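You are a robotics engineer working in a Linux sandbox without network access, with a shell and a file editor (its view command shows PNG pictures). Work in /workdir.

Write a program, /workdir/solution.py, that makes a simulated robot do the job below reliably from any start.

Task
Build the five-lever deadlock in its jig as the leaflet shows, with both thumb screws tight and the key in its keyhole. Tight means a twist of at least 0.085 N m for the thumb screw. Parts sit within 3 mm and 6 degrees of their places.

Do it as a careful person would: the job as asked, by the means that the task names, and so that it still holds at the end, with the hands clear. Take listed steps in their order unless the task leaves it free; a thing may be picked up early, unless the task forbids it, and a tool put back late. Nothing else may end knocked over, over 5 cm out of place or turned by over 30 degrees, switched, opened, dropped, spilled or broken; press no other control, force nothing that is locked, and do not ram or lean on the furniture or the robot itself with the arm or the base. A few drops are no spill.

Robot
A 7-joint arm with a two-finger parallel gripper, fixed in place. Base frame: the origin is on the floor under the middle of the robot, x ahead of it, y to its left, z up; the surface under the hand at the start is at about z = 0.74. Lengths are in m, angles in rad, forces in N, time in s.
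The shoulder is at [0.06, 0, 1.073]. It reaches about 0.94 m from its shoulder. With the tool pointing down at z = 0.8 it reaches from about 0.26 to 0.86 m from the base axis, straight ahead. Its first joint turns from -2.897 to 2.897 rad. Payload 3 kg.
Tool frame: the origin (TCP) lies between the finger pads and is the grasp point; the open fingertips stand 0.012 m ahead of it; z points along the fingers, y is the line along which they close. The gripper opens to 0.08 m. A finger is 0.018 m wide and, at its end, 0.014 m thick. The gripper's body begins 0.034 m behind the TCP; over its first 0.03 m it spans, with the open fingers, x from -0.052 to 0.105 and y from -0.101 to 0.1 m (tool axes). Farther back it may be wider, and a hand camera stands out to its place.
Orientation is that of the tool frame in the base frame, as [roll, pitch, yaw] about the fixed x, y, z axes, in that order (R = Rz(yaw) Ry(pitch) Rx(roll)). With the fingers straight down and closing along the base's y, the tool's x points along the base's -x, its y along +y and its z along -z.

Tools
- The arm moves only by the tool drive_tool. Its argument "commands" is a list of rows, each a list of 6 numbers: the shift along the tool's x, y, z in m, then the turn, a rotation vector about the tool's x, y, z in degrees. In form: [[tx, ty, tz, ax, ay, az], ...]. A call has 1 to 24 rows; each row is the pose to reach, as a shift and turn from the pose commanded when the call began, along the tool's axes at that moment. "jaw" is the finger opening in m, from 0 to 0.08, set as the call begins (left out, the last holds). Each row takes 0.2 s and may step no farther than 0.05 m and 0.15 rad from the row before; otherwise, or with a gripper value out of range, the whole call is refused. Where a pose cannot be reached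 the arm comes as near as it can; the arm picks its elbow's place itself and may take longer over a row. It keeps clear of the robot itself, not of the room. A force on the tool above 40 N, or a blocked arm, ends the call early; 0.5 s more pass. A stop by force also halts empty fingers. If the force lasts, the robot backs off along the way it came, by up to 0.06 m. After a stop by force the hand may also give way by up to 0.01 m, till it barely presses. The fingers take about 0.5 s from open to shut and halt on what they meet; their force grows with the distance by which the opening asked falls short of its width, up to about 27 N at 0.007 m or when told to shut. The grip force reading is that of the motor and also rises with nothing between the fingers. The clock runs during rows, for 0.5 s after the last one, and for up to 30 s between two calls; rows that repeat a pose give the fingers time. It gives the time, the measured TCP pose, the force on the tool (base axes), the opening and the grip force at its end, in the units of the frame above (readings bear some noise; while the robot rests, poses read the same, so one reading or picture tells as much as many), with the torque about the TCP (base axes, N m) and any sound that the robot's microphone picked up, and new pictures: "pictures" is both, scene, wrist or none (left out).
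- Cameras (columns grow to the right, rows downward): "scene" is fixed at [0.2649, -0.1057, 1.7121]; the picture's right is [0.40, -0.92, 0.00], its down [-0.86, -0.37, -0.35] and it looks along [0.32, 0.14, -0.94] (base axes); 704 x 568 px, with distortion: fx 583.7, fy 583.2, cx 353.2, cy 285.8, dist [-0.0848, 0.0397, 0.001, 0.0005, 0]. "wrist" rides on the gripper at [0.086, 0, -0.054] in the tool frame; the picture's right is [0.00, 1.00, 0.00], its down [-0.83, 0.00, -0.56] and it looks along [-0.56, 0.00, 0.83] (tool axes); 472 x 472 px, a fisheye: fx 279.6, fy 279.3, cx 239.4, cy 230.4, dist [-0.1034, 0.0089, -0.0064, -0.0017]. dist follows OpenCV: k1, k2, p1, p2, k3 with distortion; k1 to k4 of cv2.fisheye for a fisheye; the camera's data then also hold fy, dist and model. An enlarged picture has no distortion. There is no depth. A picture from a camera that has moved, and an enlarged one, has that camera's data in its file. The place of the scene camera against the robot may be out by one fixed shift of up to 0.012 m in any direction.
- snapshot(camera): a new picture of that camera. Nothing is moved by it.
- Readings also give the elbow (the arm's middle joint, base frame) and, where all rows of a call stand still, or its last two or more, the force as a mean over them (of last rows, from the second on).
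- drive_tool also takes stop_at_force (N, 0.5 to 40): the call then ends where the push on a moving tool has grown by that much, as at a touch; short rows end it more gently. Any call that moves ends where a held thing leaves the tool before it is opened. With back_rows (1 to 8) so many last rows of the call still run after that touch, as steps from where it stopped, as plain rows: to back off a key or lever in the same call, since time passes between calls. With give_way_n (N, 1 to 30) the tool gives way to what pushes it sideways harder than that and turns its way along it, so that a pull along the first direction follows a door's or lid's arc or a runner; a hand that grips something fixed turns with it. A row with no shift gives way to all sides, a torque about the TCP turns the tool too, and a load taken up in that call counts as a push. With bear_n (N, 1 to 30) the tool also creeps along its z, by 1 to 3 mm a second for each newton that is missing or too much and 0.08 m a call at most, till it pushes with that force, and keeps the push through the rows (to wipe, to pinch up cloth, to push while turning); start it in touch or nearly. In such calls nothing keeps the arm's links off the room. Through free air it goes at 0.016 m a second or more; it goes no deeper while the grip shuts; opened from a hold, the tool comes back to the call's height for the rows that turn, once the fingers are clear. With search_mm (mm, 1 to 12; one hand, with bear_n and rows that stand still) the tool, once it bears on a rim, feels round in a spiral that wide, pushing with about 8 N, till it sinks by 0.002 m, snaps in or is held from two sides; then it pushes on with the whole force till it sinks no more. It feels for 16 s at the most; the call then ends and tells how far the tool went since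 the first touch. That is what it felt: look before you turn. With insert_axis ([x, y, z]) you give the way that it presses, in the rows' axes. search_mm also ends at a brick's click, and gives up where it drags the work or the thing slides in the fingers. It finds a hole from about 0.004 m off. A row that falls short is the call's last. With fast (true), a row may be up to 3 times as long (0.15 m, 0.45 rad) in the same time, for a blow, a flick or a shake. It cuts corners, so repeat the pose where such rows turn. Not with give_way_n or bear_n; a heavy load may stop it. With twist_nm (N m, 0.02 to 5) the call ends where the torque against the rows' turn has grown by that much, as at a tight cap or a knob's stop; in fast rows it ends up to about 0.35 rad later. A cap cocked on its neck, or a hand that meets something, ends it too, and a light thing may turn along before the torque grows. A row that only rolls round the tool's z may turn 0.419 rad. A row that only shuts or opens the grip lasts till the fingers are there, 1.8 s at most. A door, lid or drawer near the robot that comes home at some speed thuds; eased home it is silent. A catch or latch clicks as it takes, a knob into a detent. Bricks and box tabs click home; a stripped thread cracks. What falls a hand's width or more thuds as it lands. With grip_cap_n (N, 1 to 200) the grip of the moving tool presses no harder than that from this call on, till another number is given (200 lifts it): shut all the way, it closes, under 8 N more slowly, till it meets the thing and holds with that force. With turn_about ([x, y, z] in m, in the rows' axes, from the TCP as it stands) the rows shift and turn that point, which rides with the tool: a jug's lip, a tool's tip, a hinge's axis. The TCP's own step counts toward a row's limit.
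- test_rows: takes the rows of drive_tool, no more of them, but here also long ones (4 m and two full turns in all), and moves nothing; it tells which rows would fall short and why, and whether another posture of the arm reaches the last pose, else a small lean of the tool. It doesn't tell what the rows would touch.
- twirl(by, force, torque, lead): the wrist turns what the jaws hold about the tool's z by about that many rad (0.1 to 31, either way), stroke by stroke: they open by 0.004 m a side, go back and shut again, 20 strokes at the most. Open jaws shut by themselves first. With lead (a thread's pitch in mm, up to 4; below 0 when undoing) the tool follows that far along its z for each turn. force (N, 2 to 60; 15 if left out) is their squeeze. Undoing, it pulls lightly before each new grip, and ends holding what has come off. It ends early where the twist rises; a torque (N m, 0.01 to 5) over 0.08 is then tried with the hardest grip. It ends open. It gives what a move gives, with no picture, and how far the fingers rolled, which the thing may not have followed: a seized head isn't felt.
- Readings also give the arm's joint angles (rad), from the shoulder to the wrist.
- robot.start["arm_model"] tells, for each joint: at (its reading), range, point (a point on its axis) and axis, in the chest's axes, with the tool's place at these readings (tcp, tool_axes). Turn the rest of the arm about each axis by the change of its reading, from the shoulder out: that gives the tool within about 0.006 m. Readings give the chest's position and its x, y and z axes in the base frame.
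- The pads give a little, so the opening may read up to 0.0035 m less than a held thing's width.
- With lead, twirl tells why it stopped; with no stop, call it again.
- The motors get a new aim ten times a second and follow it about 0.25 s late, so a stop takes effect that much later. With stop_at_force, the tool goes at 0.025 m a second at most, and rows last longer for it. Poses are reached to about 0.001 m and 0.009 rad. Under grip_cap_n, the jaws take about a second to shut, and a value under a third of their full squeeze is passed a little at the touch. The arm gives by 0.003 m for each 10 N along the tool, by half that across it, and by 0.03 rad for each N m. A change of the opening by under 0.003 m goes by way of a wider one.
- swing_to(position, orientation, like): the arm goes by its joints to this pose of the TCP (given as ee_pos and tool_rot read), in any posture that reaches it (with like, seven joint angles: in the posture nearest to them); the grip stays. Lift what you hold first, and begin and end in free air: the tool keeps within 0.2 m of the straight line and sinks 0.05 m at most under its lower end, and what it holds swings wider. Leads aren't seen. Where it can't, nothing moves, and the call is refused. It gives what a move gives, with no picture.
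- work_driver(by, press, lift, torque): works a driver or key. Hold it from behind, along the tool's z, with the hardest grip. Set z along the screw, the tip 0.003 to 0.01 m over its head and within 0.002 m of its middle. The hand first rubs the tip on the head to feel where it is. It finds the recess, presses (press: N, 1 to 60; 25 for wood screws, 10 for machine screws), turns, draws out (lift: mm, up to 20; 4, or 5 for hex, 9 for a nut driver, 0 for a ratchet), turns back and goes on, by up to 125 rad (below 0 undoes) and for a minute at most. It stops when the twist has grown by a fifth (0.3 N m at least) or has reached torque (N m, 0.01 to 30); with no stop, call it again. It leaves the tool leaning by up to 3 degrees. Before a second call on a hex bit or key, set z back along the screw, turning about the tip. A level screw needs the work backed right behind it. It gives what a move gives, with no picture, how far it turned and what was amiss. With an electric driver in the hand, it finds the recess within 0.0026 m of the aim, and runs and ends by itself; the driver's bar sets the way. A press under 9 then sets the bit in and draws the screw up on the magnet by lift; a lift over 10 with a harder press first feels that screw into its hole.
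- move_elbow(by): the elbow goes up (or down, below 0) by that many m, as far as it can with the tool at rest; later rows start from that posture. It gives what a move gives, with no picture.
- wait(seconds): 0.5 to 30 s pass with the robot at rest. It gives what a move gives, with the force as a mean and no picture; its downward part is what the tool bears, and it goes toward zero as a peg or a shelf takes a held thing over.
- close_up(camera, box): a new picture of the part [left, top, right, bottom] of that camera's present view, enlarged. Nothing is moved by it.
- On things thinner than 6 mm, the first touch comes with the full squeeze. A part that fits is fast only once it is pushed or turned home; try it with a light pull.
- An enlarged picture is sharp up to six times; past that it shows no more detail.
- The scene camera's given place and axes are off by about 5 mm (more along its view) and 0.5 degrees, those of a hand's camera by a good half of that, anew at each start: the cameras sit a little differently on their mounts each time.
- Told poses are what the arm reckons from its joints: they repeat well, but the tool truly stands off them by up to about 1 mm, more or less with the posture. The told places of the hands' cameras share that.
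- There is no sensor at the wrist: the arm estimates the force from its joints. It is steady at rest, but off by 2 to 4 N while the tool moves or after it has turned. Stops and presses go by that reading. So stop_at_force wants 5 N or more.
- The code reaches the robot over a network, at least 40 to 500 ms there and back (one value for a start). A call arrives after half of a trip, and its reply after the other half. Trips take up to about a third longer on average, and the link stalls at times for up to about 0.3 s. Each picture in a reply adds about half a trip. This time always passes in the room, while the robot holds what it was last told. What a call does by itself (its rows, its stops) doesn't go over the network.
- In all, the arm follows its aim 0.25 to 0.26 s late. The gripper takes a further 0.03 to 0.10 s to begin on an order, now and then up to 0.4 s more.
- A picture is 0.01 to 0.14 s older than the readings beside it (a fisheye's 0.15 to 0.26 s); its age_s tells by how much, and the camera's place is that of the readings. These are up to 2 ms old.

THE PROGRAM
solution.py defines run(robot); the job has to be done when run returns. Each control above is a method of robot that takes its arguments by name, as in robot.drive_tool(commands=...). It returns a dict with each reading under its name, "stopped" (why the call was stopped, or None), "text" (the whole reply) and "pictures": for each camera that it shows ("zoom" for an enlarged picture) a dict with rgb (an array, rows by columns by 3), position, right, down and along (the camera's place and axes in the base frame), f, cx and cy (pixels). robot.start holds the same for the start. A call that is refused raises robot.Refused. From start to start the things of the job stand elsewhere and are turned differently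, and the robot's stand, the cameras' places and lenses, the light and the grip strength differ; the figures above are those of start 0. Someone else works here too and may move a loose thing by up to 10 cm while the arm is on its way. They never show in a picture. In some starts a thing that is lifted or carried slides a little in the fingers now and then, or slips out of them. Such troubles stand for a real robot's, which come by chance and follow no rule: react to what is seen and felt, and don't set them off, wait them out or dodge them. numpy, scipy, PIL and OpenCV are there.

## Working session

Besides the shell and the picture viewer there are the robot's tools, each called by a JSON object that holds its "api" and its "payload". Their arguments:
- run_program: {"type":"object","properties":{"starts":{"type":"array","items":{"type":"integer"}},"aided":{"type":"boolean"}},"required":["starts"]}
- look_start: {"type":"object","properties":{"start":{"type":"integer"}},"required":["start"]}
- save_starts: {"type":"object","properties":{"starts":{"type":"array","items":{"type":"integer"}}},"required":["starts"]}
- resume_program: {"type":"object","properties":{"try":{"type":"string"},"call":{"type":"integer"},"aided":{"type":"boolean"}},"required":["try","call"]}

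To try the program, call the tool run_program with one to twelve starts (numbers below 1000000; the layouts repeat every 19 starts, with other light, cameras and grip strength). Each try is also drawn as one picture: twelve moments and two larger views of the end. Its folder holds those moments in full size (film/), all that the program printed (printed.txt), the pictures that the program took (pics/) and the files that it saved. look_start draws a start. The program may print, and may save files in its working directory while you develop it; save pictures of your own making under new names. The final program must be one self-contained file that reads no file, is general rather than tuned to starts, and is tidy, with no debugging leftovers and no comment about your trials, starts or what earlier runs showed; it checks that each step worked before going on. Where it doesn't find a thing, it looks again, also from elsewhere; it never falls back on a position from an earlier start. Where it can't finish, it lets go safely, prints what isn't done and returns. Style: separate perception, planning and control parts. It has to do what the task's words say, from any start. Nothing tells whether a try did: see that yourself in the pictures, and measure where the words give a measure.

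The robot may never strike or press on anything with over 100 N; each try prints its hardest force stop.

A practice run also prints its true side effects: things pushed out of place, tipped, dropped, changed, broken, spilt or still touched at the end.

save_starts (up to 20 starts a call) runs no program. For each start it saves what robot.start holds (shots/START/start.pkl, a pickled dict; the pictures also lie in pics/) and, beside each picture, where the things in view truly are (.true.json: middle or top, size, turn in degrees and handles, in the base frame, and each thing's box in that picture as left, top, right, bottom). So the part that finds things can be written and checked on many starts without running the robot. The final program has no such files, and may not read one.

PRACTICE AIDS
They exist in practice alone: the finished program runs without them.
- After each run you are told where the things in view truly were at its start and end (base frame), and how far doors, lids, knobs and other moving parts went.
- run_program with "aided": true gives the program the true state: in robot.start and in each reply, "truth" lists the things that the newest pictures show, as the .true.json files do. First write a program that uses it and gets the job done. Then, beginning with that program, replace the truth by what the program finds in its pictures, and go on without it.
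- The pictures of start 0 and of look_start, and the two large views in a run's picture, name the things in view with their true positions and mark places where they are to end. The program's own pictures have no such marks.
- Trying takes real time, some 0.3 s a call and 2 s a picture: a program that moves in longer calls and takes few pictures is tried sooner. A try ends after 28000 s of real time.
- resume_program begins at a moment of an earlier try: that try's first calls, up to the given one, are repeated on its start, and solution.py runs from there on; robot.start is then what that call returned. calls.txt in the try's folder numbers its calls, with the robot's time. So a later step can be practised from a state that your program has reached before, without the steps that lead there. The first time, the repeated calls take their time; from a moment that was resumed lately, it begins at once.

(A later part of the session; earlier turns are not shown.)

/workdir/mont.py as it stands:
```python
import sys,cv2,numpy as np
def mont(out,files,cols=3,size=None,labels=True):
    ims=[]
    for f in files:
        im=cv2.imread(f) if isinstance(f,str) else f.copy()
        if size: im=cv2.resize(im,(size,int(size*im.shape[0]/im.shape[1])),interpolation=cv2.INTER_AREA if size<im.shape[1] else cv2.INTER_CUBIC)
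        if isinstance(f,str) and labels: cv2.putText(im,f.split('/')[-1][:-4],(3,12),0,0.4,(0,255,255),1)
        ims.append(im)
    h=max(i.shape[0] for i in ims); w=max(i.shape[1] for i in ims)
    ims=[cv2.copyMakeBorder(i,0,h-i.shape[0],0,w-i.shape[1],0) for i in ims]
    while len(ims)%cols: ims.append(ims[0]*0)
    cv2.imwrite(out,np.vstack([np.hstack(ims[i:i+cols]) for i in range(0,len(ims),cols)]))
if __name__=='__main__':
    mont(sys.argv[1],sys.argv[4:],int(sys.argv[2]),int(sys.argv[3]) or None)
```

{"api": "run_program", "payload": {"starts": [162,163,164,165,166,167,168,169,170]}}

```text
start 162: the program ran to its end; ended at 1744 s after 845 calls; force stops 0; side effects: none; picture: runs/040_start162/film.png
truly, at the start (base frame, m): lock case middle [0.528, 0.126, 0.761], turned 19.0 degrees; bolt keep middle [0.413, 0.22, 0.75], turned 116.0 degrees; dead bolt middle [0.766, 0.039, 0.749], turned 151.0 degrees; red lever middle [0.624, -0.193, 0.759], turned -95.0 degrees; white lever middle [0.566, -0.125, 0.759], turned -90.0 degrees; blue lever middle [0.69, -0.199, 0.759], turned -90.0 degrees; black lever middle [0.566, -0.199, 0.759], turned -90.0 degrees; green lever middle [0.625, -0.11, 0.759], turned -92.0 degrees; spacer plate middle [0.688, -0.123, 0.759], turned -90.0 degrees; cover plate middle [0.708, 0.216, 0.759], turned -90.0 degrees; lever key middle [0.736, -0.207, 0.784], turned -90.0 degrees; thumb screw middle [0.616, 0.0, 0.761], turned -72.0 degrees; thumb screw middle [0.624, -0.044, 0.761], turned -58.0 degrees; rivet middle [0.576, 0.345, 0.765], turned -90.0 degrees
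truly, at the end (base frame, m): lock case middle [0.606, 0.031, 0.763], turned -90.0 degrees; bolt keep middle [0.606, -0.035, 0.76], turned -90.0 degrees; dead bolt middle [0.612, 0.015, 0.761], turned -90.0 degrees; spacer plate middle [0.612, 0.036, 0.769], turned -90.0 degrees; cover plate middle [0.606, 0.031, 0.772], turned -90.0 degrees; lever key middle [0.588, 0.032, 0.786], turned -89.0 degrees; thumb screw middle [0.628, 0.072, 0.772], turned -88.0 degrees; thumb screw middle [0.585, -0.01, 0.772], turned -148.0 degrees; rivet middle [0.576, 0.345, 0.765], turned -90.0 degrees; rivet middle [0.624, 0.345, 0.765], turned -90.0 degrees; face cap middle [0.496, -0.314, 0.753], turned -90.0 degrees; detent ring middle [0.426, -0.302, 0.752], turned -90.0 degrees; locking bar middle [0.576, 0.393, 0.76], turned -90.0 degrees; deadlock leaflet middle [0.928, 0.111, 0.873], turned -90.0 degrees
Looking at the dead bolt again: the dead bolt is no longer where it was.
Looking at the red lever again: stopped in row 6: the held thing left the tool; the commanded pose is now the measured one.
Looking at the red lever again: stopped in row 7: the held thing left the tool; the commanded pose is now the measured one.
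Looking at the black lever again: stopped in row 9: the held thing left the tool; the commanded pose is now the measured one.
Looking at the black lever again: the fingers have missed the black lever.
The lock is built.

start 163: the program ran to its end; ended at 1622 s after 868 calls; force stops 1, the hardest at 40 N; side effects: none; picture: runs/040_start163/film.png
truly, at the start (base frame, m): lock case middle [0.294, 0.615, 0.761], turned 151.0 degrees; bolt keep middle [0.385, 0.458, 0.75], turned -175.0 degrees; dead bolt middle [0.292, 0.748, 0.757], turned -61.0 degrees; red lever middle [0.616, 0.407, 0.759], turned -49.0 degrees; white lever middle [0.524, 0.421, 0.759], turned -46.0 degrees; blue lever middle [0.664, 0.453, 0.759], turned -45.0 degrees; black lever middle [0.576, 0.366, 0.759], turned -45.0 degrees; green lever middle [0.566, 0.463, 0.759], turned -45.0 degrees; spacer plate middle [0.613, 0.507, 0.759], turned -46.0 degrees; cover plate middle [0.383, 0.759, 0.759], turned -45.0 degrees; lever key middle [0.702, 0.48, 0.784], turned -45.0 degrees; thumb screw middle [0.371, 0.676, 0.758], turned 13.0 degrees; thumb screw middle [0.6, 0.633, 0.75], turned 46.0 degrees
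truly, at the end (base frame, m): lock case middle [0.441, 0.557, 0.763], turned -46.0 degrees; bolt keep middle [0.488, 0.51, 0.76], turned -45.0 degrees; dead bolt middle [0.457, 0.55, 0.761], turned -46.0 degrees; cover plate middle [0.441, 0.557, 0.772], turned -46.0 degrees; lever key middle [0.428, 0.544, 0.786], turned -46.0 degrees; thumb screw middle [0.455, 0.513, 0.772], turned -39.0 degrees; thumb screw middle [0.428, 0.602, 0.772], turned 23.0 degrees; rivet middle [0.199, 0.757, 0.765], turned -45.0 degrees; rivet middle [0.233, 0.791, 0.765], turned -45.0 degrees; face cap middle [0.608, 0.235, 0.753], turned -45.0 degrees; detent ring middle [0.55, 0.194, 0.752], turned -45.0 degrees; deadlock leaflet middle [0.711, 0.736, 0.873], turned -43.0 degrees; locking bar middle [0.165, 0.791, 0.76], turned -45.0 degrees
Looking at the bolt keep again: stopped in row 20: the held thing left the tool; the commanded pose is now the measured one.
Looking at the red lever again: stopped in row 10: the held thing left the tool; the commanded pose is now the measured one.
Looking at the red lever again: the fingers have missed the red lever.
Looking at the red lever again: the fingers have missed the red lever.
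Looking at the red lever again: the fingers have missed the red lever.
The lock is built.

start 164: the program ran to its end; ended at 1541 s after 753 calls; force stops 0; side effects: none; picture: runs/040_start164/film.png
truly, at the start (base frame, m): lock case middle [0.528, -0.221, 0.761], turned -129.0 degrees; bolt keep middle [0.606, -0.268, 0.758], turned -7.0 degrees; dead bolt middle [0.438, -0.143, 0.749], turned 43.0 degrees; red lever middle [0.339, -0.549, 0.759], turned -135.0 degrees; white lever middle [0.349, -0.452, 0.759], turned -135.0 degrees; blue lever middle [0.385, -0.594, 0.759], turned -136.0 degrees; black lever middle [0.295, -0.506, 0.759], turned -135.0 degrees; green lever middle [0.393, -0.496, 0.759], turned -135.0 degrees; spacer plate middle [0.435, -0.538, 0.759], turned -135.0 degrees; cover plate middle [0.689, -0.313, 0.759], turned -135.0 degrees; lever key middle [0.409, -0.631, 0.784], turned -135.0 degrees; thumb screw middle [0.401, -0.661, 0.758], turned -144.0 degrees; thumb screw middle [0.53, -0.478, 0.75], turned 101.0 degrees; rivet middle [0.687, -0.128, 0.765], turned -135.0 degrees; rivet middle [0.721, -0.162, 0.765], turned -135.0 degrees; locking bar middle [0.721, -0.094, 0.76], turned -135.0 degrees
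truly, at the end (base frame, m): lock case middle [0.486, -0.371, 0.763], turned -136.0 degrees; bolt keep middle [0.439, -0.418, 0.76], turned -134.0 degrees; dead bolt middle [0.479, -0.386, 0.761], turned -136.0 degrees; cover plate middle [0.486, -0.371, 0.772], turned -136.0 degrees; lever key middle [0.474, -0.358, 0.786], turned -136.0 degrees; thumb screw middle [0.442, -0.384, 0.772], turned -59.0 degrees; thumb screw middle [0.531, -0.358, 0.772], turned 70.0 degrees; rivet middle [0.687, -0.128, 0.765], turned -135.0 degrees; rivet middle [0.721, -0.162, 0.765], turned -135.0 degrees; deadlock leaflet middle [0.676, -0.596, 0.873], turned -131.0 degrees; face cap middle [0.164, -0.537, 0.753], turned -135.0 degrees; detent ring middle [0.123, -0.479, 0.752], turned -135.0 degrees; locking bar middle [0.721, -0.094, 0.76], turned -135.0 degrees
Looking at the thumb screw 1 again: the thumb screw 1 is no longer where it was.
The lock is built.

start 165: the program ran to its end; ended at 1453 s after 842 calls; force stops 0; side effects: none; picture: runs/040_start165/film.png
truly, at the start (base frame, m): lock case middle [0.732, 0.119, 0.753], turned 36.0 degrees; bolt keep middle [0.493, 0.128, 0.75], turned 55.0 degrees; dead bolt middle [0.605, 0.329, 0.757], turned 48.0 degrees; red lever middle [0.628, -0.099, 0.759], turned -90.0 degrees; white lever middle [0.566, -0.023, 0.759], turned -90.0 degrees; blue lever middle [0.69, -0.099, 0.759], turned -90.0 degrees; black lever middle [0.566, -0.099, 0.759], turned -90.0 degrees; green lever middle [0.618, -0.023, 0.758], turned -90.0 degrees; spacer plate middle [0.686, -0.018, 0.759], turned -78.0 degrees; cover plate middle [0.708, 0.316, 0.759], turned -90.0 degrees; lever key middle [0.736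, -0.107, 0.784], turned -90.0 degrees; thumb screw middle [0.604, 0.251, 0.758], turned -87.0 degrees; thumb screw middle [0.633, 0.145, 0.761], turned -59.0 degrees; face cap middle [0.496, -0.214, 0.753], turned -90.0 degrees; detent ring middle [0.426, -0.202, 0.752], turned -90.0 degrees; contact rotor middle [0.426, -0.258, 0.757], turned -90.0 degrees
truly, at the end (base frame, m): lock case middle [0.606, 0.132, 0.763], turned -91.0 degrees; bolt keep middle [0.606, 0.065, 0.76], turned -90.0 degrees; dead bolt middle [0.612, 0.115, 0.761], turned -91.0 degrees; cover plate middle [0.606, 0.132, 0.772], turned -91.0 degrees; lever key middle [0.588, 0.132, 0.786], turned -91.0 degrees; thumb screw middle [0.584, 0.091, 0.772], turned -141.0 degrees; thumb screw middle [0.628, 0.172, 0.772], turned -112.0 degrees; rivet middle [0.576, 0.445, 0.765], turned -90.0 degrees; rivet middle [0.624, 0.445, 0.765], turned -90.0 degrees; deadlock leaflet middle [0.919, 0.146, 0.873], turned -87.0 degrees; face cap middle [0.496, -0.214, 0.753], turned -90.0 degrees; detent ring middle [0.426, -0.202, 0.752], turned -90.0 degrees; locking bar middle [0.576, 0.493, 0.76], turned -90.0 degrees
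Looking at the cover plate again: stopped in row 10: the held thing left the tool; the commanded pose is now the measured one.
Looking at the cover plate again: stopped in row 3: the held thing left the tool; the commanded pose is now the measured one.
The lock is built.

start 166: the program ran to its end; ended at 199 s after 113 calls; force stops 0; side effects: none; picture: runs/040_start166/film.png
truly, at the start (base frame, m): lock case middle [0.331, 0.535, 0.76], turned -174.0 degrees; bolt keep middle [0.621, 0.538, 0.75], turned -152.0 degrees; dead bolt middle [0.536, 0.487, 0.758], turned -160.0 degrees; red lever middle [0.691, 0.339, 0.759], turned -45.0 degrees; white lever middle [0.586, 0.356, 0.759], turned -46.0 degrees; blue lever middle [0.73, 0.381, 0.759], turned -43.0 degrees; black lever middle [0.647, 0.295, 0.759], turned -45.0 degrees; green lever middle [0.635, 0.389, 0.759], turned -49.0 degrees; spacer plate middle [0.678, 0.435, 0.759], turned -50.0 degrees; cover plate middle [0.454, 0.689, 0.759], turned -45.0 degrees; lever key middle [0.773, 0.409, 0.784], turned -45.0 degrees; thumb screw middle [0.557, 0.606, 0.75], turned -71.0 degrees; thumb screw middle [0.406, 0.411, 0.75], turned -53.0 degrees; detent ring middle [0.621, 0.123, 0.752], turned -45.0 degrees; face cap middle [0.679, 0.164, 0.753], turned -45.0 degrees; contact rotor middle [0.66, 0.083, 0.757], turned -45.0 degrees
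truly, at the end (base frame, m): lock case middle [0.331, 0.535, 0.76], turned -174.0 degrees; bolt keep middle [0.621, 0.538, 0.75], turned -152.0 degrees; dead bolt middle [0.536, 0.488, 0.758], turned -163.0 degrees; red lever middle [0.691, 0.339, 0.759], turned -45.0 degrees; white lever middle [0.586, 0.356, 0.759], turned -46.0 degrees; blue lever middle [0.73, 0.381, 0.759], turned -43.0 degrees; black lever middle [0.647, 0.295, 0.759], turned -45.0 degrees; green lever middle [0.635, 0.389, 0.759], turned -49.0 degrees; spacer plate middle [0.678, 0.435, 0.759], turned -50.0 degrees; cover plate middle [0.454, 0.689, 0.759], turned -45.0 degrees; lever key middle [0.773, 0.409, 0.784], turned -45.0 degrees; thumb screw middle [0.557, 0.606, 0.75], turned -71.0 degrees; thumb screw middle [0.406, 0.411, 0.75], turned -53.0 degrees; rivet middle [0.269, 0.687, 0.765], turned -45.0 degrees; rivet middle [0.303, 0.721, 0.765], turned -45.0 degrees; deadlock leaflet middle [0.788, 0.628, 0.873], turned -43.0 degrees
Looking at the lock case again: the dead bolt is stuck fast.
Looking at the lock case again: the dead bolt is stuck fast.
Stopped: the dead bolt is stuck fast.
Not fitted: lock case, bolt keep, dead bolt, red lever, white lever, blue lever, black lever, green lever, spacer plate, cover plate, thumb screw 1, thumb screw 2, key.

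start 167: the program ran to its end; ended at 1317 s after 751 calls; force stops 0; side effects: none; picture: runs/040_start167/film.png
truly, at the start (base frame, m): lock case middle [0.338, 0.298, 0.753], turned 158.0 degrees; bolt keep middle [0.199, 0.579, 0.755], turned 83.0 degrees; dead bolt middle [0.312, 0.61, 0.757], turned -64.0 degrees; red lever middle [0.62, 0.339, 0.759], turned -45.0 degrees; white lever middle [0.522, 0.349, 0.759], turned -45.0 degrees; blue lever middle [0.664, 0.383, 0.759], turned -45.0 degrees; black lever middle [0.576, 0.295, 0.759], turned -45.0 degrees; green lever middle [0.566, 0.393, 0.759], turned -45.0 degrees; spacer plate middle [0.601, 0.44, 0.759], turned -48.0 degrees; cover plate middle [0.377, 0.696, 0.759], turned -45.0 degrees; lever key middle [0.702, 0.41, 0.784], turned -45.0 degrees; thumb screw middle [0.295, 0.553, 0.758], turned -76.0 degrees; thumb screw middle [0.473, 0.485, 0.761], turned 86.0 degrees; rivet middle [0.198, 0.687, 0.765], turned -45.0 degrees; rivet middle [0.232, 0.721, 0.765], turned -45.0 degrees; locking bar middle [0.164, 0.721, 0.76], turned -45.0 degrees
truly, at the end (base frame, m): lock case middle [0.441, 0.487, 0.763], turned -45.0 degrees; bolt keep middle [0.488, 0.439, 0.76], turned -45.0 degrees; dead bolt middle [0.456, 0.479, 0.761], turned -46.0 degrees; spacer plate middle [0.441, 0.494, 0.769], turned -47.0 degrees; cover plate middle [0.44, 0.487, 0.772], turned -45.0 degrees; lever key middle [0.427, 0.474, 0.787], turned -46.0 degrees; thumb screw middle [0.427, 0.531, 0.772], turned -117.0 degrees; thumb screw middle [0.454, 0.443, 0.772], turned 53.0 degrees; deadlock leaflet middle [0.649, 0.671, 0.873], turned -44.0 degrees; rivet middle [0.198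, 0.687, 0.765], turned -45.0 degrees; rivet middle [0.232, 0.721, 0.765], turned -45.0 degrees; face cap middle [0.608, 0.164, 0.753], turned -45.0 degrees; detent ring middle [0.55, 0.123, 0.752], turned -45.0 degrees; locking bar middle [0.164, 0.721, 0.76], turned -45.0 degrees
Looking at the black lever again: stopped in row 10: the held thing left the tool; the commanded pose is now the measured one.
The lock is built.

start 168: the program ran to its end; ended at 1493 s after 777 calls; force stops 0; side effects: none; picture: runs/040_start168/film.png
truly, at the start (base frame, m): lock case middle [0.275, 0.652, 0.761], turned 53.0 degrees; bolt keep middle [0.466, 0.598, 0.75], turned 4.0 degrees; dead bolt middle [0.282, 0.489, 0.753], turned -67.0 degrees; red lever middle [0.585, 0.374, 0.759], turned -45.0 degrees; white lever middle [0.487, 0.384, 0.759], turned -45.0 degrees; blue lever middle [0.629, 0.418, 0.759], turned -45.0 degrees; black lever middle [0.541, 0.331, 0.759], turned -45.0 degrees; green lever middle [0.524, 0.428, 0.759], turned -52.0 degrees; spacer plate middle [0.562, 0.476, 0.759], turned -45.0 degrees; cover plate middle [0.348, 0.724, 0.759], turned -45.0 degrees; lever key middle [0.667, 0.445, 0.784], turned -45.0 degrees; thumb screw middle [0.316, 0.573, 0.758], turned 78.0 degrees; thumb screw middle [0.437, 0.511, 0.761], turned -19.0 degrees; contact rotor middle [0.554, 0.119, 0.757], turned -45.0 degrees; detent ring middle [0.515, 0.159, 0.752], turned -45.0 degrees; switch base middle [0.591, 0.072, 0.76], turned -33.0 degrees
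truly, at the end (base frame, m): lock case middle [0.406, 0.522, 0.763], turned -46.0 degrees; bolt keep middle [0.452, 0.475, 0.76], turned -45.0 degrees; dead bolt middle [0.421, 0.515, 0.761], turned -46.0 degrees; cover plate middle [0.406, 0.522, 0.772], turned -46.0 degrees; lever key middle [0.394, 0.51, 0.786], turned -46.0 degrees; thumb screw middle [0.419, 0.478, 0.772], turned 115.0 degrees; thumb screw middle [0.393, 0.567, 0.772], turned -52.0 degrees; rivet middle [0.163, 0.722, 0.765], turned -45.0 degrees; rivet middle [0.197, 0.756, 0.765], turned -45.0 degrees; face cap middle [0.573, 0.2, 0.753], turned -45.0 degrees; deadlock leaflet middle [0.62, 0.758, 0.873], turned -43.0 degrees; detent ring middle [0.515, 0.159, 0.752], turned -45.0 degrees; locking bar middle [0.129, 0.756, 0.76], turned -45.0 degrees
The lock is built.

start 169: the program ran to its end; ended at 1489 s after 801 calls; force stops 0; side effects: none; picture: runs/040_start169/film.png
truly, at the start (base frame, m): lock case middle [0.35, 0.446, 0.753], turned -45.0 degrees; bolt keep middle [0.577, 0.567, 0.75], turned 157.0 degrees; dead bolt middle [0.476, 0.606, 0.758], turned -38.0 degrees; red lever middle [0.656, 0.374, 0.759], turned -45.0 degrees; white lever middle [0.558, 0.384, 0.759], turned -45.0 degrees; blue lever middle [0.699, 0.418, 0.759], turned -45.0 degrees; black lever middle [0.608, 0.328, 0.759], turned -43.0 degrees; green lever middle [0.602, 0.428, 0.759], turned -45.0 degrees; spacer plate middle [0.638, 0.474, 0.759], turned -58.0 degrees; cover plate middle [0.419, 0.724, 0.759], turned -45.0 degrees; lever key middle [0.737, 0.445, 0.784], turned -45.0 degrees; thumb screw middle [0.443, 0.538, 0.761], turned -66.0 degrees; thumb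 screw middle [0.687, 0.543, 0.75], turned 6.0 degrees; rivet middle [0.234, 0.722, 0.765], turned -45.0 degrees; locking bar middle [0.2, 0.756, 0.76], turned -45.0 degrees; rivet middle [0.268, 0.756, 0.765], turned -45.0 degrees
truly, at the end (base frame, m): lock case middle [0.477, 0.522, 0.763], turned -45.0 degrees; bolt keep middle [0.523, 0.475, 0.76], turned -45.0 degrees; dead bolt middle [0.492, 0.515, 0.761], turned -46.0 degrees; cover plate middle [0.478, 0.521, 0.772], turned -45.0 degrees; lever key middle [0.465, 0.509, 0.786], turned -45.0 degrees; thumb screw middle [0.464, 0.566, 0.772], turned -91.0 degrees; thumb screw middle [0.491, 0.478, 0.772], turned -21.0 degrees; rivet middle [0.234, 0.722, 0.765], turned -45.0 degrees; rivet middle [0.268, 0.756, 0.765], turned -45.0 degrees; deadlock leaflet middle [0.718, 0.707, 0.873], turned -42.0 degrees; face cap middle [0.643, 0.199, 0.753], turned -45.0 degrees; detent ring middle [0.585, 0.158, 0.752], turned -45.0 degrees; locking bar middle [0.2, 0.756, 0.76], turned -45.0 degrees
Looking at the dead bolt again: the dead bolt is no longer where it was.
The lock is built.

start 170: the program ran to its end; ended at 291 s after 183 calls; force stops 0; side effects: none; picture: runs/040_start170/film.png
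truly, at the start (base frame, m): lock case middle [0.476, 0.014, 0.753], turned -37.0 degrees; bolt keep middle [0.45, -0.086, 0.75], turned -8.0 degrees; dead bolt middle [0.67, -0.071, 0.758], turned 28.0 degrees; red lever middle [0.628, -0.249, 0.759], turned -90.0 degrees; white lever middle [0.563, -0.174, 0.759], turned -87.0 degrees; blue lever middle [0.69, -0.249, 0.759], turned -90.0 degrees; black lever middle [0.566, -0.249, 0.759], turned -90.0 degrees; green lever middle [0.625, -0.165, 0.759], turned -75.0 degrees; spacer plate middle [0.685, -0.169, 0.759], turned -94.0 degrees; cover plate middle [0.698, 0.163, 0.759], turned -88.0 degrees; lever key middle [0.736, -0.257, 0.784], turned -90.0 degrees; thumb screw middle [0.583, 0.05, 0.761], turned -180.0 degrees; thumb screw middle [0.654, 0.077, 0.758], turned 151.0 degrees; rivet middle [0.576, 0.295, 0.765], turned -90.0 degrees; rivet middle [0.624, 0.295, 0.765], turned -90.0 degrees; locking bar middle [0.576, 0.343, 0.76], turned -90.0 degrees
truly, at the end (base frame, m): lock case middle [0.606, -0.018, 0.763], turned -90.0 degrees; bolt keep middle [0.606, -0.086, 0.762], turned -90.0 degrees; dead bolt middle [0.671, -0.071, 0.758], turned 27.0 degrees; red lever middle [0.628, -0.249, 0.759], turned -90.0 degrees; white lever middle [0.563, -0.174, 0.759], turned -87.0 degrees; blue lever middle [0.69, -0.249, 0.759], turned -90.0 degrees; black lever middle [0.566, -0.249, 0.759], turned -90.0 degrees; green lever middle [0.625, -0.165, 0.759], turned -75.0 degrees; spacer plate middle [0.685, -0.169, 0.759], turned -94.0 degrees; cover plate middle [0.698, 0.163, 0.759], turned -88.0 degrees; lever key middle [0.736, -0.257, 0.784], turned -90.0 degrees; thumb screw middle [0.583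, 0.05, 0.761], turned -180.0 degrees; thumb screw middle [0.654, 0.077, 0.758], turned 151.0 degrees; rivet middle [0.576, 0.295, 0.765], turned -90.0 degrees; rivet middle [0.624, 0.295, 0.765], turned -90.0 degrees; deadlock leaflet middle [0.914, 0.017, 0.873], turned -93.0 degrees
Looking at the dead bolt again: the dead bolt is stuck fast.
Looking at the dead bolt again: the dead bolt is stuck fast.
Stopped: the dead bolt is stuck fast.
Not fitted: dead bolt, red lever, white lever, blue lever, black lever, green lever, spacer plate, cover plate, thumb screw 1, thumb screw 2, key.
```

```bash
cd /workdir; grep -vE "^[0-9]+ [0-9.]+ s [a-z_]+$" runs/040_start163/calls.txt | cut -c1-140 | head; ls runs/040_start163/film | tr '\n' ' '; ls runs/040_start166/pics | grep png | tail -14 | tr '\n' ' ';  ls runs/040_start170/pics | grep png | tail -8 | tr '\n' ' '; ls -d runs/*_start{14,18,33,37,52,56,71,75,90} 2>/dev/null | tr '\n' ' '; ls dev | tr '\n' ' '
```

```text
00_0s.png 01_45s.png 02_118s.png 03_170s.png 04_239s.png 05_334s.png 06_551s.png 07_758s.png 08_941s.png 09_1103s.png 10_1415s.png 11_1622s.png 043_zoom.png 046_zoom.png 048_zoom.png 051_zoom.png 075_zoom.png 078_zoom.png 080_zoom.png 083_zoom.png 085_zoom.png 106_zoom.png 109_zoom.png 111_zoom.png 114_zoom.png 116_zoom.png 142_zoom.png 145_zoom.png 165_zoom.png 167_zoom.png 169_zoom.png 189_zoom.png 192_zoom.png 194_zoom.png runs/008_start14 runs/008_start18 runs/020_start14 runs/021_start14 runs/021_start18 runs/022_start52 runs/022_start56 runs/023_start56 runs/024_start56 runs/025_start56 runs/026_start52 runs/027_start52 runs/034_start90 _rs.py base0.py cal.pkl cal0.py calls.py col.pkl col.py core.py core1.py dX0.npy dX1.npy drop.py drops.py fa.py fit1.py fit2.py fit3.py fit4.py gt.pkl hooks.py lay.py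 leaf.pkl meas.py noscrew.py p0.txt p1.txt p2.txt plan_t.py play.py q.py r1.txt r2.txt r3.txt reg.py replay.py scan.pkl scan.py show.py sv.py t.py t2.py tq.py tries.py u.py u10.py upto.py x1.py x2.py x2cal.pkl x3.py x4.py x5.py x6.py x7.py x8.py 
```

```bash
cd /workdir; python mont.py pics/a.png 3 430 runs/040_start166/pics/{111,114,116}_zoom.png runs/040_start170/pics/{189,192,194}_zoom.png; tail -n 40 dev/x[5-8].py | cut -c1-200; for r in 023_start56 024_start56 025_start56 026_start52 027_start52; do echo == $r; tail -12 runs/$r/printed.txt | cut -c1-140; done
```

```text
==> dev/x5.py <==


def _x(self, part):
    arm, w, f = self.arm, self.world, self.fitter; J = w.station
    self.scout.locate(DEAD_BOLT); seen = w.sightings[DEAD_BOLT]
    pinch = Pinch((38, 0, 8), EY, 20, 2 if abs(apply(inverse(J) @ seen.pose, (40, 0, 0))[1]) < 50 else 7)
    grip = min(grips(pinch, seen.pose), key=lambda g: g[0, 0])
    tool = seen.pose @ grip
    self.scout.travel(raised(tool, 25), gap=30); arm.ease_to(tool, 5); arm.settle(tool); F0 = arm.force; arm.set_gap(0)
    B = seen.pose; T0 = arm.pose; held = inverse(T0) @ B
    def say(t, pic=False):
        s = f"{t} F{(arm.force - F0) @ B[:3,:3]} tcp{apply(inverse(B), arm.pose[:3,3]) - apply(inverse(B), T0[:3,3])} g{arm.gap:.1f}"
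        if pic:
            v = self.cameras.look(apply(arm.pose @ held, BOLT.middle), 60); o = find_in_hand(Thing(BOLT, held), v, ()); P = v.tool @ o.pose
            s += f" bolt{np.degrees(step_between(np.eye(4), inverse(B) @ P)[3:])} head{apply(inverse(B) @ P, (40,0,0))} e{o.edges:.2f}"
            NOTE(t, Sighting(BOLT, P), [v], self)
        print(s)
    piv = B @ shift(-45)
    def at(p, y=0): return piv @ turn(EZ, y) @ turn(EY, -p) @ inverse(piv) @ T0
    def go(T):
        arm.drive([T], rest=2); arm.aim = T
    try:
        for y in ():
            go(at(0, y)); say(f"yaw {y}", y in (8, -16))
        y = heading((inverse(B) @ arm.pose @ held)[:3, 0]); go(at(0, y)); p = 0
        for k in range(24):
            Fz = -(arm.force - F0)[2]
            if Fz > 35: break
            p += 2 if Fz < 24 else .8
            go(at(p, y)); say(f"pitch {p:.1f}", k % 3 == 2)
        for d in (1, -1, 1, -2): go(at(p, y + d)); say(f"wag {d}", d == -2)
    except Mishap as e: print(e); say('end', True)
    raise Trouble('x')
Job.mount = _x
Job.give_up = Job.report = lambda *a: None

==> dev/x6.py <==


def _x(self, part):
    arm, w, f = self.arm, self.world, self.fitter; J = w.station
    self.scout.locate(DEAD_BOLT); seen = w.sightings[DEAD_BOLT]
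    pinch = Pinch((38, 0, 8), EY, 20, 2 if abs(apply(inverse(J) @ seen.pose, (40, 0, 0))[1]) < 50 else 7)
    grip = min(grips(pinch, seen.pose), key=lambda g: g[0, 0])
    tool = seen.pose @ grip
    self.scout.travel(raised(tool, 25), gap=30); arm.ease_to(tool, 5); arm.settle(tool); F0 = arm.force; arm.set_gap(0)
    B = seen.pose; T0 = arm.pose; held = inverse(T0) @ B
    def say(t, pic=False):
        s = f"{t} F{(arm.force - F0) @ B[:3,:3]} tcp{apply(inverse(B), arm.pose[:3,3]) - apply(inverse(B), T0[:3,3])} g{arm.gap:.1f}"
        if pic:
            v = self.cameras.look(apply(arm.pose @ held, BOLT.middle), 60); o = find_in_hand(Thing(BOLT, held), v, ()); P = v.tool @ o.pose
            s += f" bolt{np.degrees(step_between(np.eye(4), inverse(B) @ P)[3:])} head{apply(inverse(B) @ P, (40,0,0))} e{o.edges:.2f}"
            NOTE(t, Sighting(BOLT, P), [v], self)
        print(s)
    piv = B @ shift(-45)
    def at(p, y=0): return piv @ turn(EZ, y) @ turn(EY, -p) @ inverse(piv) @ T0
    def go(T):
        arm.drive([T], rest=2); arm.aim = T
    try:
        for way, n in (((1,0,0),4), ((0,-.8,0),4), ((1,0,0),4), ((0,0,1),3)):
            way = B[:3,:3] @ np.array(way, float); d = 4*way
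            for k in range(n):
                for _ in range(4):
                    d = d + np.clip(.3*(33*way + (arm.force - F0)), -5, 5)
                    y = heading(apply(inverse(B @ shift(-38)), arm.pose[:3,3]))
                    go(frame(at(0, y)[:3,:3], arm.pose[:3,3] + d))
                T = arm.aim; arm._note(arm.robot.wait(seconds=15)); arm.aim = T
                say(f"{way @ B[:3,:3]}", k == n-1)
            go(frame(arm.aim[:3,:3], arm.pose[:3,3])); say('rest')
    except Mishap as e: print(e); say('end', True)
    raise Trouble('x')
Job.mount = _x
Job.give_up = Job.report = lambda *a: None

==> dev/x7.py <==

def _x(self, part):
    arm, w, f = self.arm, self.world, self.fitter; J = w.station
    self.scout.locate(DEAD_BOLT); seen = w.sightings[DEAD_BOLT]
    pinch = Pinch((42, 0, 8), EY, 20, 1)
    grip = min(grips(pinch, seen.pose), key=lambda g: g[0, 0])
    tool = seen.pose @ grip
    print(tool_yaw(tool) - heading(tool[:3,3]), w.kinematics.solve(tool))
    self.scout.travel(raised(tool, 25), gap=30); arm.ease_to(tool, 5); arm.settle(tool)
    def wait(s):
        T = arm.aim; r = arm._note(arm.robot.wait(seconds=s)); arm.aim = T; return r
    r = wait(1); F0 = arm.force; M0 = np.array(r['wrist_torque']); arm.set_gap(0); t0 = r['time']
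    held = [Thing(BOLT, inverse(arm.pose) @ seen.pose)]
    def say(r):
        v = self.cameras.look(apply(arm.pose @ held[0].pose, BOLT.middle), 60); o = fit(BOLT, arm.pose @ held[0].pose, [v], (), slack((2,2,.3),(.5,.5,3)), 4); P = o.pose
        held[0] = Thing(BOLT, inverse(arm.pose) @ P); L = inverse(J) @ P
        print(f"t{r['time']-t0:.0f} F{(arm.force - F0) @ P[:3,:3]} M{r['wrist_torque'][2]-M0[2]:.2f} tcp{apply(inverse(P), arm.pose[:3,3])} g{arm.gap:.1f} {L[:3,3]} y{heading(L[:3,0]):.1f} x{(32.5-L[1
        NOTE('x', o, [v], self); return heading(L[:3,0])
    side = -1; R = arm.aim[:3,:3]; d = np.zeros(3); yaw = 0
    try:
        for k in range(16):
            for _ in range(14):
                way = (arm.pose @ held[0].pose)[:3,:3] @ unit(np.array([0.15, side, 0.]))
                d = d + np.clip(.3*(32*way + (arm.force - F0)), -5, 5)
                yaw += np.clip(1.2 * (r['wrist_torque'][2] - M0[2] + .4*side), -1.5, 1.5)
                T = frame(turn(EZ, yaw)[:3,:3] @ R, arm.pose[:3,3] + d); arm.drive([T], rest=1); arm.aim = T
                r = wait(1.5)
            y = say(r)
            if y > 0 or y < -177: break
    except Mishap as e: print(e); say(r)
    arm.drive([frame(arm.aim[:3,:3], arm.pose[:3,3])]); say(r)
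    raise Trouble('x')
Job.mount = _x
Job.give_up = Job.report = lambda *a: None

==> dev/x8.py <==

def _x(self, part):
    arm, w, f = self.arm, self.world, self.fitter; J = w.station
    self.scout.locate(DEAD_BOLT); seen = w.sightings[DEAD_BOLT]
    pinch = Pinch((32, 0, 8), EY, 20, 2)
    grip = min(grips(pinch, seen.pose), key=lambda g: g[0, 0])
    tool = seen.pose @ grip
    self.scout.travel(raised(tool, 25), gap=30); arm.ease_to(tool, 5); arm.settle(tool)
    def wait(s):
        T = arm.aim; r = arm._note(arm.robot.wait(seconds=s)); arm.aim = T; return r
    r = wait(1); F0 = arm.force; arm.set_gap(0); B = seen.pose; T0 = arm.pose; M0 = np.array(r['wrist_torque'])
    def go(T, t):
        arm.drive([T], rest=2); arm.aim = T; r = wait(.5)
        print(f"{t} F{(arm.force - F0) @ B[:3,:3]} M{10*(np.array(r['wrist_torque'])-M0) @ B[:3,:3]} d{step_between(T0, arm.pose)[:3] @ B[:3,:3]} {np.degrees(step_between(T0, arm.pose)[3:]) @ B[:3,:3]
    try:
        for z in (4, 8, 12, 15, 8, 0):
            go(raised(T0, z), f"z{z}")
        c = B @ shift(32, 0, 1.5)
        for a in (3, 6, 10, 0, -3, -6, -10, 0):
            go(c @ turn(EX, a) @ inverse(c) @ T0, f"roll{a}")
    except Mishap as e: print(e)
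    raise Trouble('x')
Job.mount = _x
Job.give_up = Job.report = lambda *a: None
== 023_start56
yaw 8 F[  9.8 -23.5  -0.6] tcp[-0.5  0.9  0.2] g21.1 bolt[ 1.9 -1.1  0.3] head[40.8  0.7  1.4] e0.60
yaw 4 F[ 3.8 -9.2 -0.8] tcp[-0.5  1.3  0.2] g20.0
yaw 0 F[-1.5  1.2  4.1] tcp[-0.1  1.1  0.3] g19.6
yaw -2 F[-4.   7.7  4.8] tcp[-0.   0.8  0.3] g19.7
yaw -4 F[-2.9 13.2  3.9] tcp[-0.1  0.4  0.2] g20.1
yaw -6 F[-6.2 18.4  7.2] tcp[-0.1  0.   0.1] g20.6
yaw -8 F[-5.2 21.   3.2] tcp[-0.5 -0.7 -0.1] g21.1
yaw -10 F[-5.4 26.3  6.1] tcp[-0.6 -1.2 -0.1] g21.6
yaw -13 F[-4.4 31.5  7.7] tcp[-1.  -1.6  0.2] g22.6
stopped in row 3: the force on the tool passed its limit at 43 N (the readings are from after the stop); the commanded pose is now the measu
end F[-2.9  2.   3. ] tcp[-1.2 -2.1  0.2] g22.7 bolt[ 1.9 17.4 -8.7] head[46.3 -2.8  0.3] e0.21
sim 152 s, cpu 2 s, 29 calls
== 024_start56
pitch 2.0 F[ 5.9 -4.4 -6.5] tcp[ 0.  -0.1  0.2] g19.7
pitch 4.0 F[ 10.   -6.5 -12.5] tcp[-0.2 -0.2  0.4] g19.7
pitch 6.0 F[  8.4  -7.7 -16.5] tcp[-0.5 -0.2  0.6] g19.6 bolt[ 1.2 -1.6 -0.3] head[40.4 -0.4  1.7] e0.61
pitch 8.0 F[ 13.6  -9.2 -23.2] tcp[-0.5 -0.3  0.9] g19.7
pitch 10.0 F[ 16.5 -11.1 -28.1] tcp[-0.9 -0.2  1.3] g19.6
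pitch 10.8 F[ 17.  -10.  -29.2] tcp[-1.  -0.2  1.4] g19.6 bolt[ 1.2 -1.5 -0.1] head[40.7 -0.3  1.6] e0.58
pitch 11.6 F[ 19.8 -10.1 -32.3] tcp[-1.2 -0.1  1.6] g19.6
stopped in row 2: the force on the tool passed its limit at 42 N (the readings are from after the stop); the commanded pose is now the measu
end F[ 2.3 -4.2 -5.1] tcp[-1.3  0.   1.8] g19.6 bolt[ 1.2 -1.5  0.1] head[40.6 -0.   1.6] e0.56
sim 150 s, cpu 1 s, 29 calls
== 025_start56
[ 1. -0.  0.] F[-28.9  -0.1   0. ] tcp[ 3.7 -1.7  0.5] g19.6
[ 1. -0.  0.] F[-29.3  -2.7  -1.6] tcp[ 4.6 -1.8  0.5] g19.6 bolt[ 1.1 -1.4 -1.4] head[42.3 -1.9  1.8] e0.59
rest F[ 1.6 -3.1  0.2] tcp[ 4.6 -1.7  0.5] g19.6
[ 0.  -0.8 -0. ] F[ 0.9 19.2 -2. ] tcp[ 4.5 -6.2  0.3] g19.7
[ 0.  -0.8 -0. ] F[-2.3 22.  17.8] tcp[  5.7 -13.3   9.7] g20.0
[ 0.  -0.8 -0. ] F[ 3.8 19.8 -4.3] tcp[  4.7 -18.3  11.5] g19.2
[ 0.  -0.8 -0. ] F[-0.2 19.5 -1.3] tcp[  3.7 -24.2  11.9] g19.2 bolt[  1.6  -1.9 -16.2] head[ 40.  -23.    2.6] e0.60
rest F[2.2 1.3 0.1] tcp[  3.7 -24.1  11.9] g19.2
[ 1. -0.  0.] F[-0.4  0.5 -0.6] tcp[ 28.4 -23.6  13.8] g0.0
stopped in row 1: the held thing left the tool; the commanded pose is now the measured one
end F[-0.1 -0.  -0.1] tcp[ 28.8 -22.6  13.6] g0.0 bolt[ -3.2 -24.  -16.8] head[ 75.2 -31.3  14. ] e0.20
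sim 323 s, cpu 2 s, 63 calls
== 026_start52
156.57756792155982 [ 0.8  0.7  0.   1.8  0.   0.6 -2.7]
t50 F[-4.7 31.   0.9] M0.11 tcp[42.6 -0.4 18.7] g19.9 [14.6 17.1 -1.6] y-121.2 x-18.0 e0.56
t98 F[-0.7 31.2  4.5] M0.20 tcp[43.9 -0.5 18.5] g20.2 [12.7 16.8 -1.6] y-125.0 x-19.2 e0.56
t147 F[-7.7 28.  -6.2] M0.30 tcp[44.9 -0.6 19. ] g20.4 [11.7 17.1 -1.1] y-125.7 x-19.0 e0.60
t196 F[ 1.1 32.  -2.7] M0.06 tcp[46.5 -0.8 19. ] g20.8 [10.4 16.3  3.2] y-126.1 x-20.0 e0.35
stopped in row 2: the held thing left the tool; the commanded pose is now the measured one
t231 F[-0.  -1.8  1.6] M-0.22 tcp[47.3  0.9 19. ] g0.0 [-12.4  13.9  10.3] y-132.0 x-25.0 e0.04
t231 F[ 0.1 -1.2  1.7] M-0.22 tcp[46.4  0.9 19. ] g0.0 [-13.1  13.   10.5] y-132.2 x-26.3 e0.05
sim 310 s, cpu 2 s, 156 calls
== 027_start52
z4 F[ 1.9 -3.2 -9.8] M[-2.9  1.8 -1.4] d[ 0.1 -0.4  0.2] [-0.  -0.1 -0.2] g19.7
z8 F[ -0.8  -4.3 -14.5] M[-1.5  1.7 -2.7] d[ 0.1 -0.8  0.6] [-0.  -0.2 -0.5] g19.7
z12 F[ -6.7  -8.5 -23.9] M[-0.5  0.5 -3.9] d[ 0.6 -1.   1.7] [-0.  -0.2 -0.6] g19.7
z15 F[ 1.2 -0.1  2.6] M[ 1.7  1.2 -0.9] d[-0.4  0.  15.1] [ 0.2  0.1 -0.1] g0.0
stopped in row 1: the held thing left the tool; the commanded pose is now the measured one
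sim 93 s, cpu 1 s, 28 calls
```

View /workdir/pics/a.png

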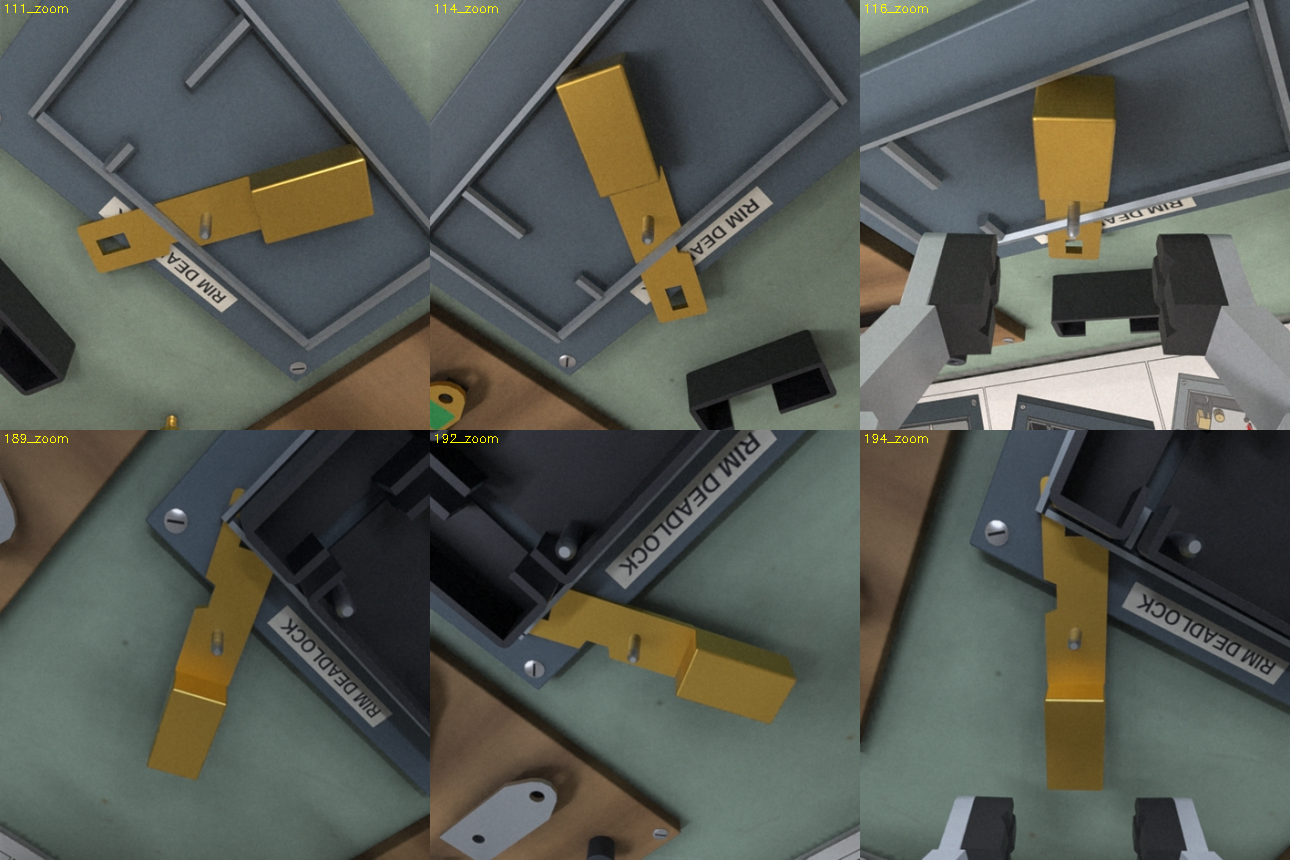

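```bash
cd /workdir && cmp solution.py sol_040.bak && wc -l solution.py && ls -d runs/* 2>/dev/null | tail -3; ls; free -g
```

```text
2307 solution.py
runs/040_start168
runs/040_start169
runs/040_start170
data
dev
e.py
ed.py
final.sh
lastdrop.sh
mk.sh
mont.py
n1.sh
nt.sh
pics
rs.sh
runs
shots
sol_040.bak
solution.py
src
src_036
src_037
start0
               total        used        free      shared  buff/cache   available
Mem:               3           0           3           0           0           3
Swap:              0           0           0
```

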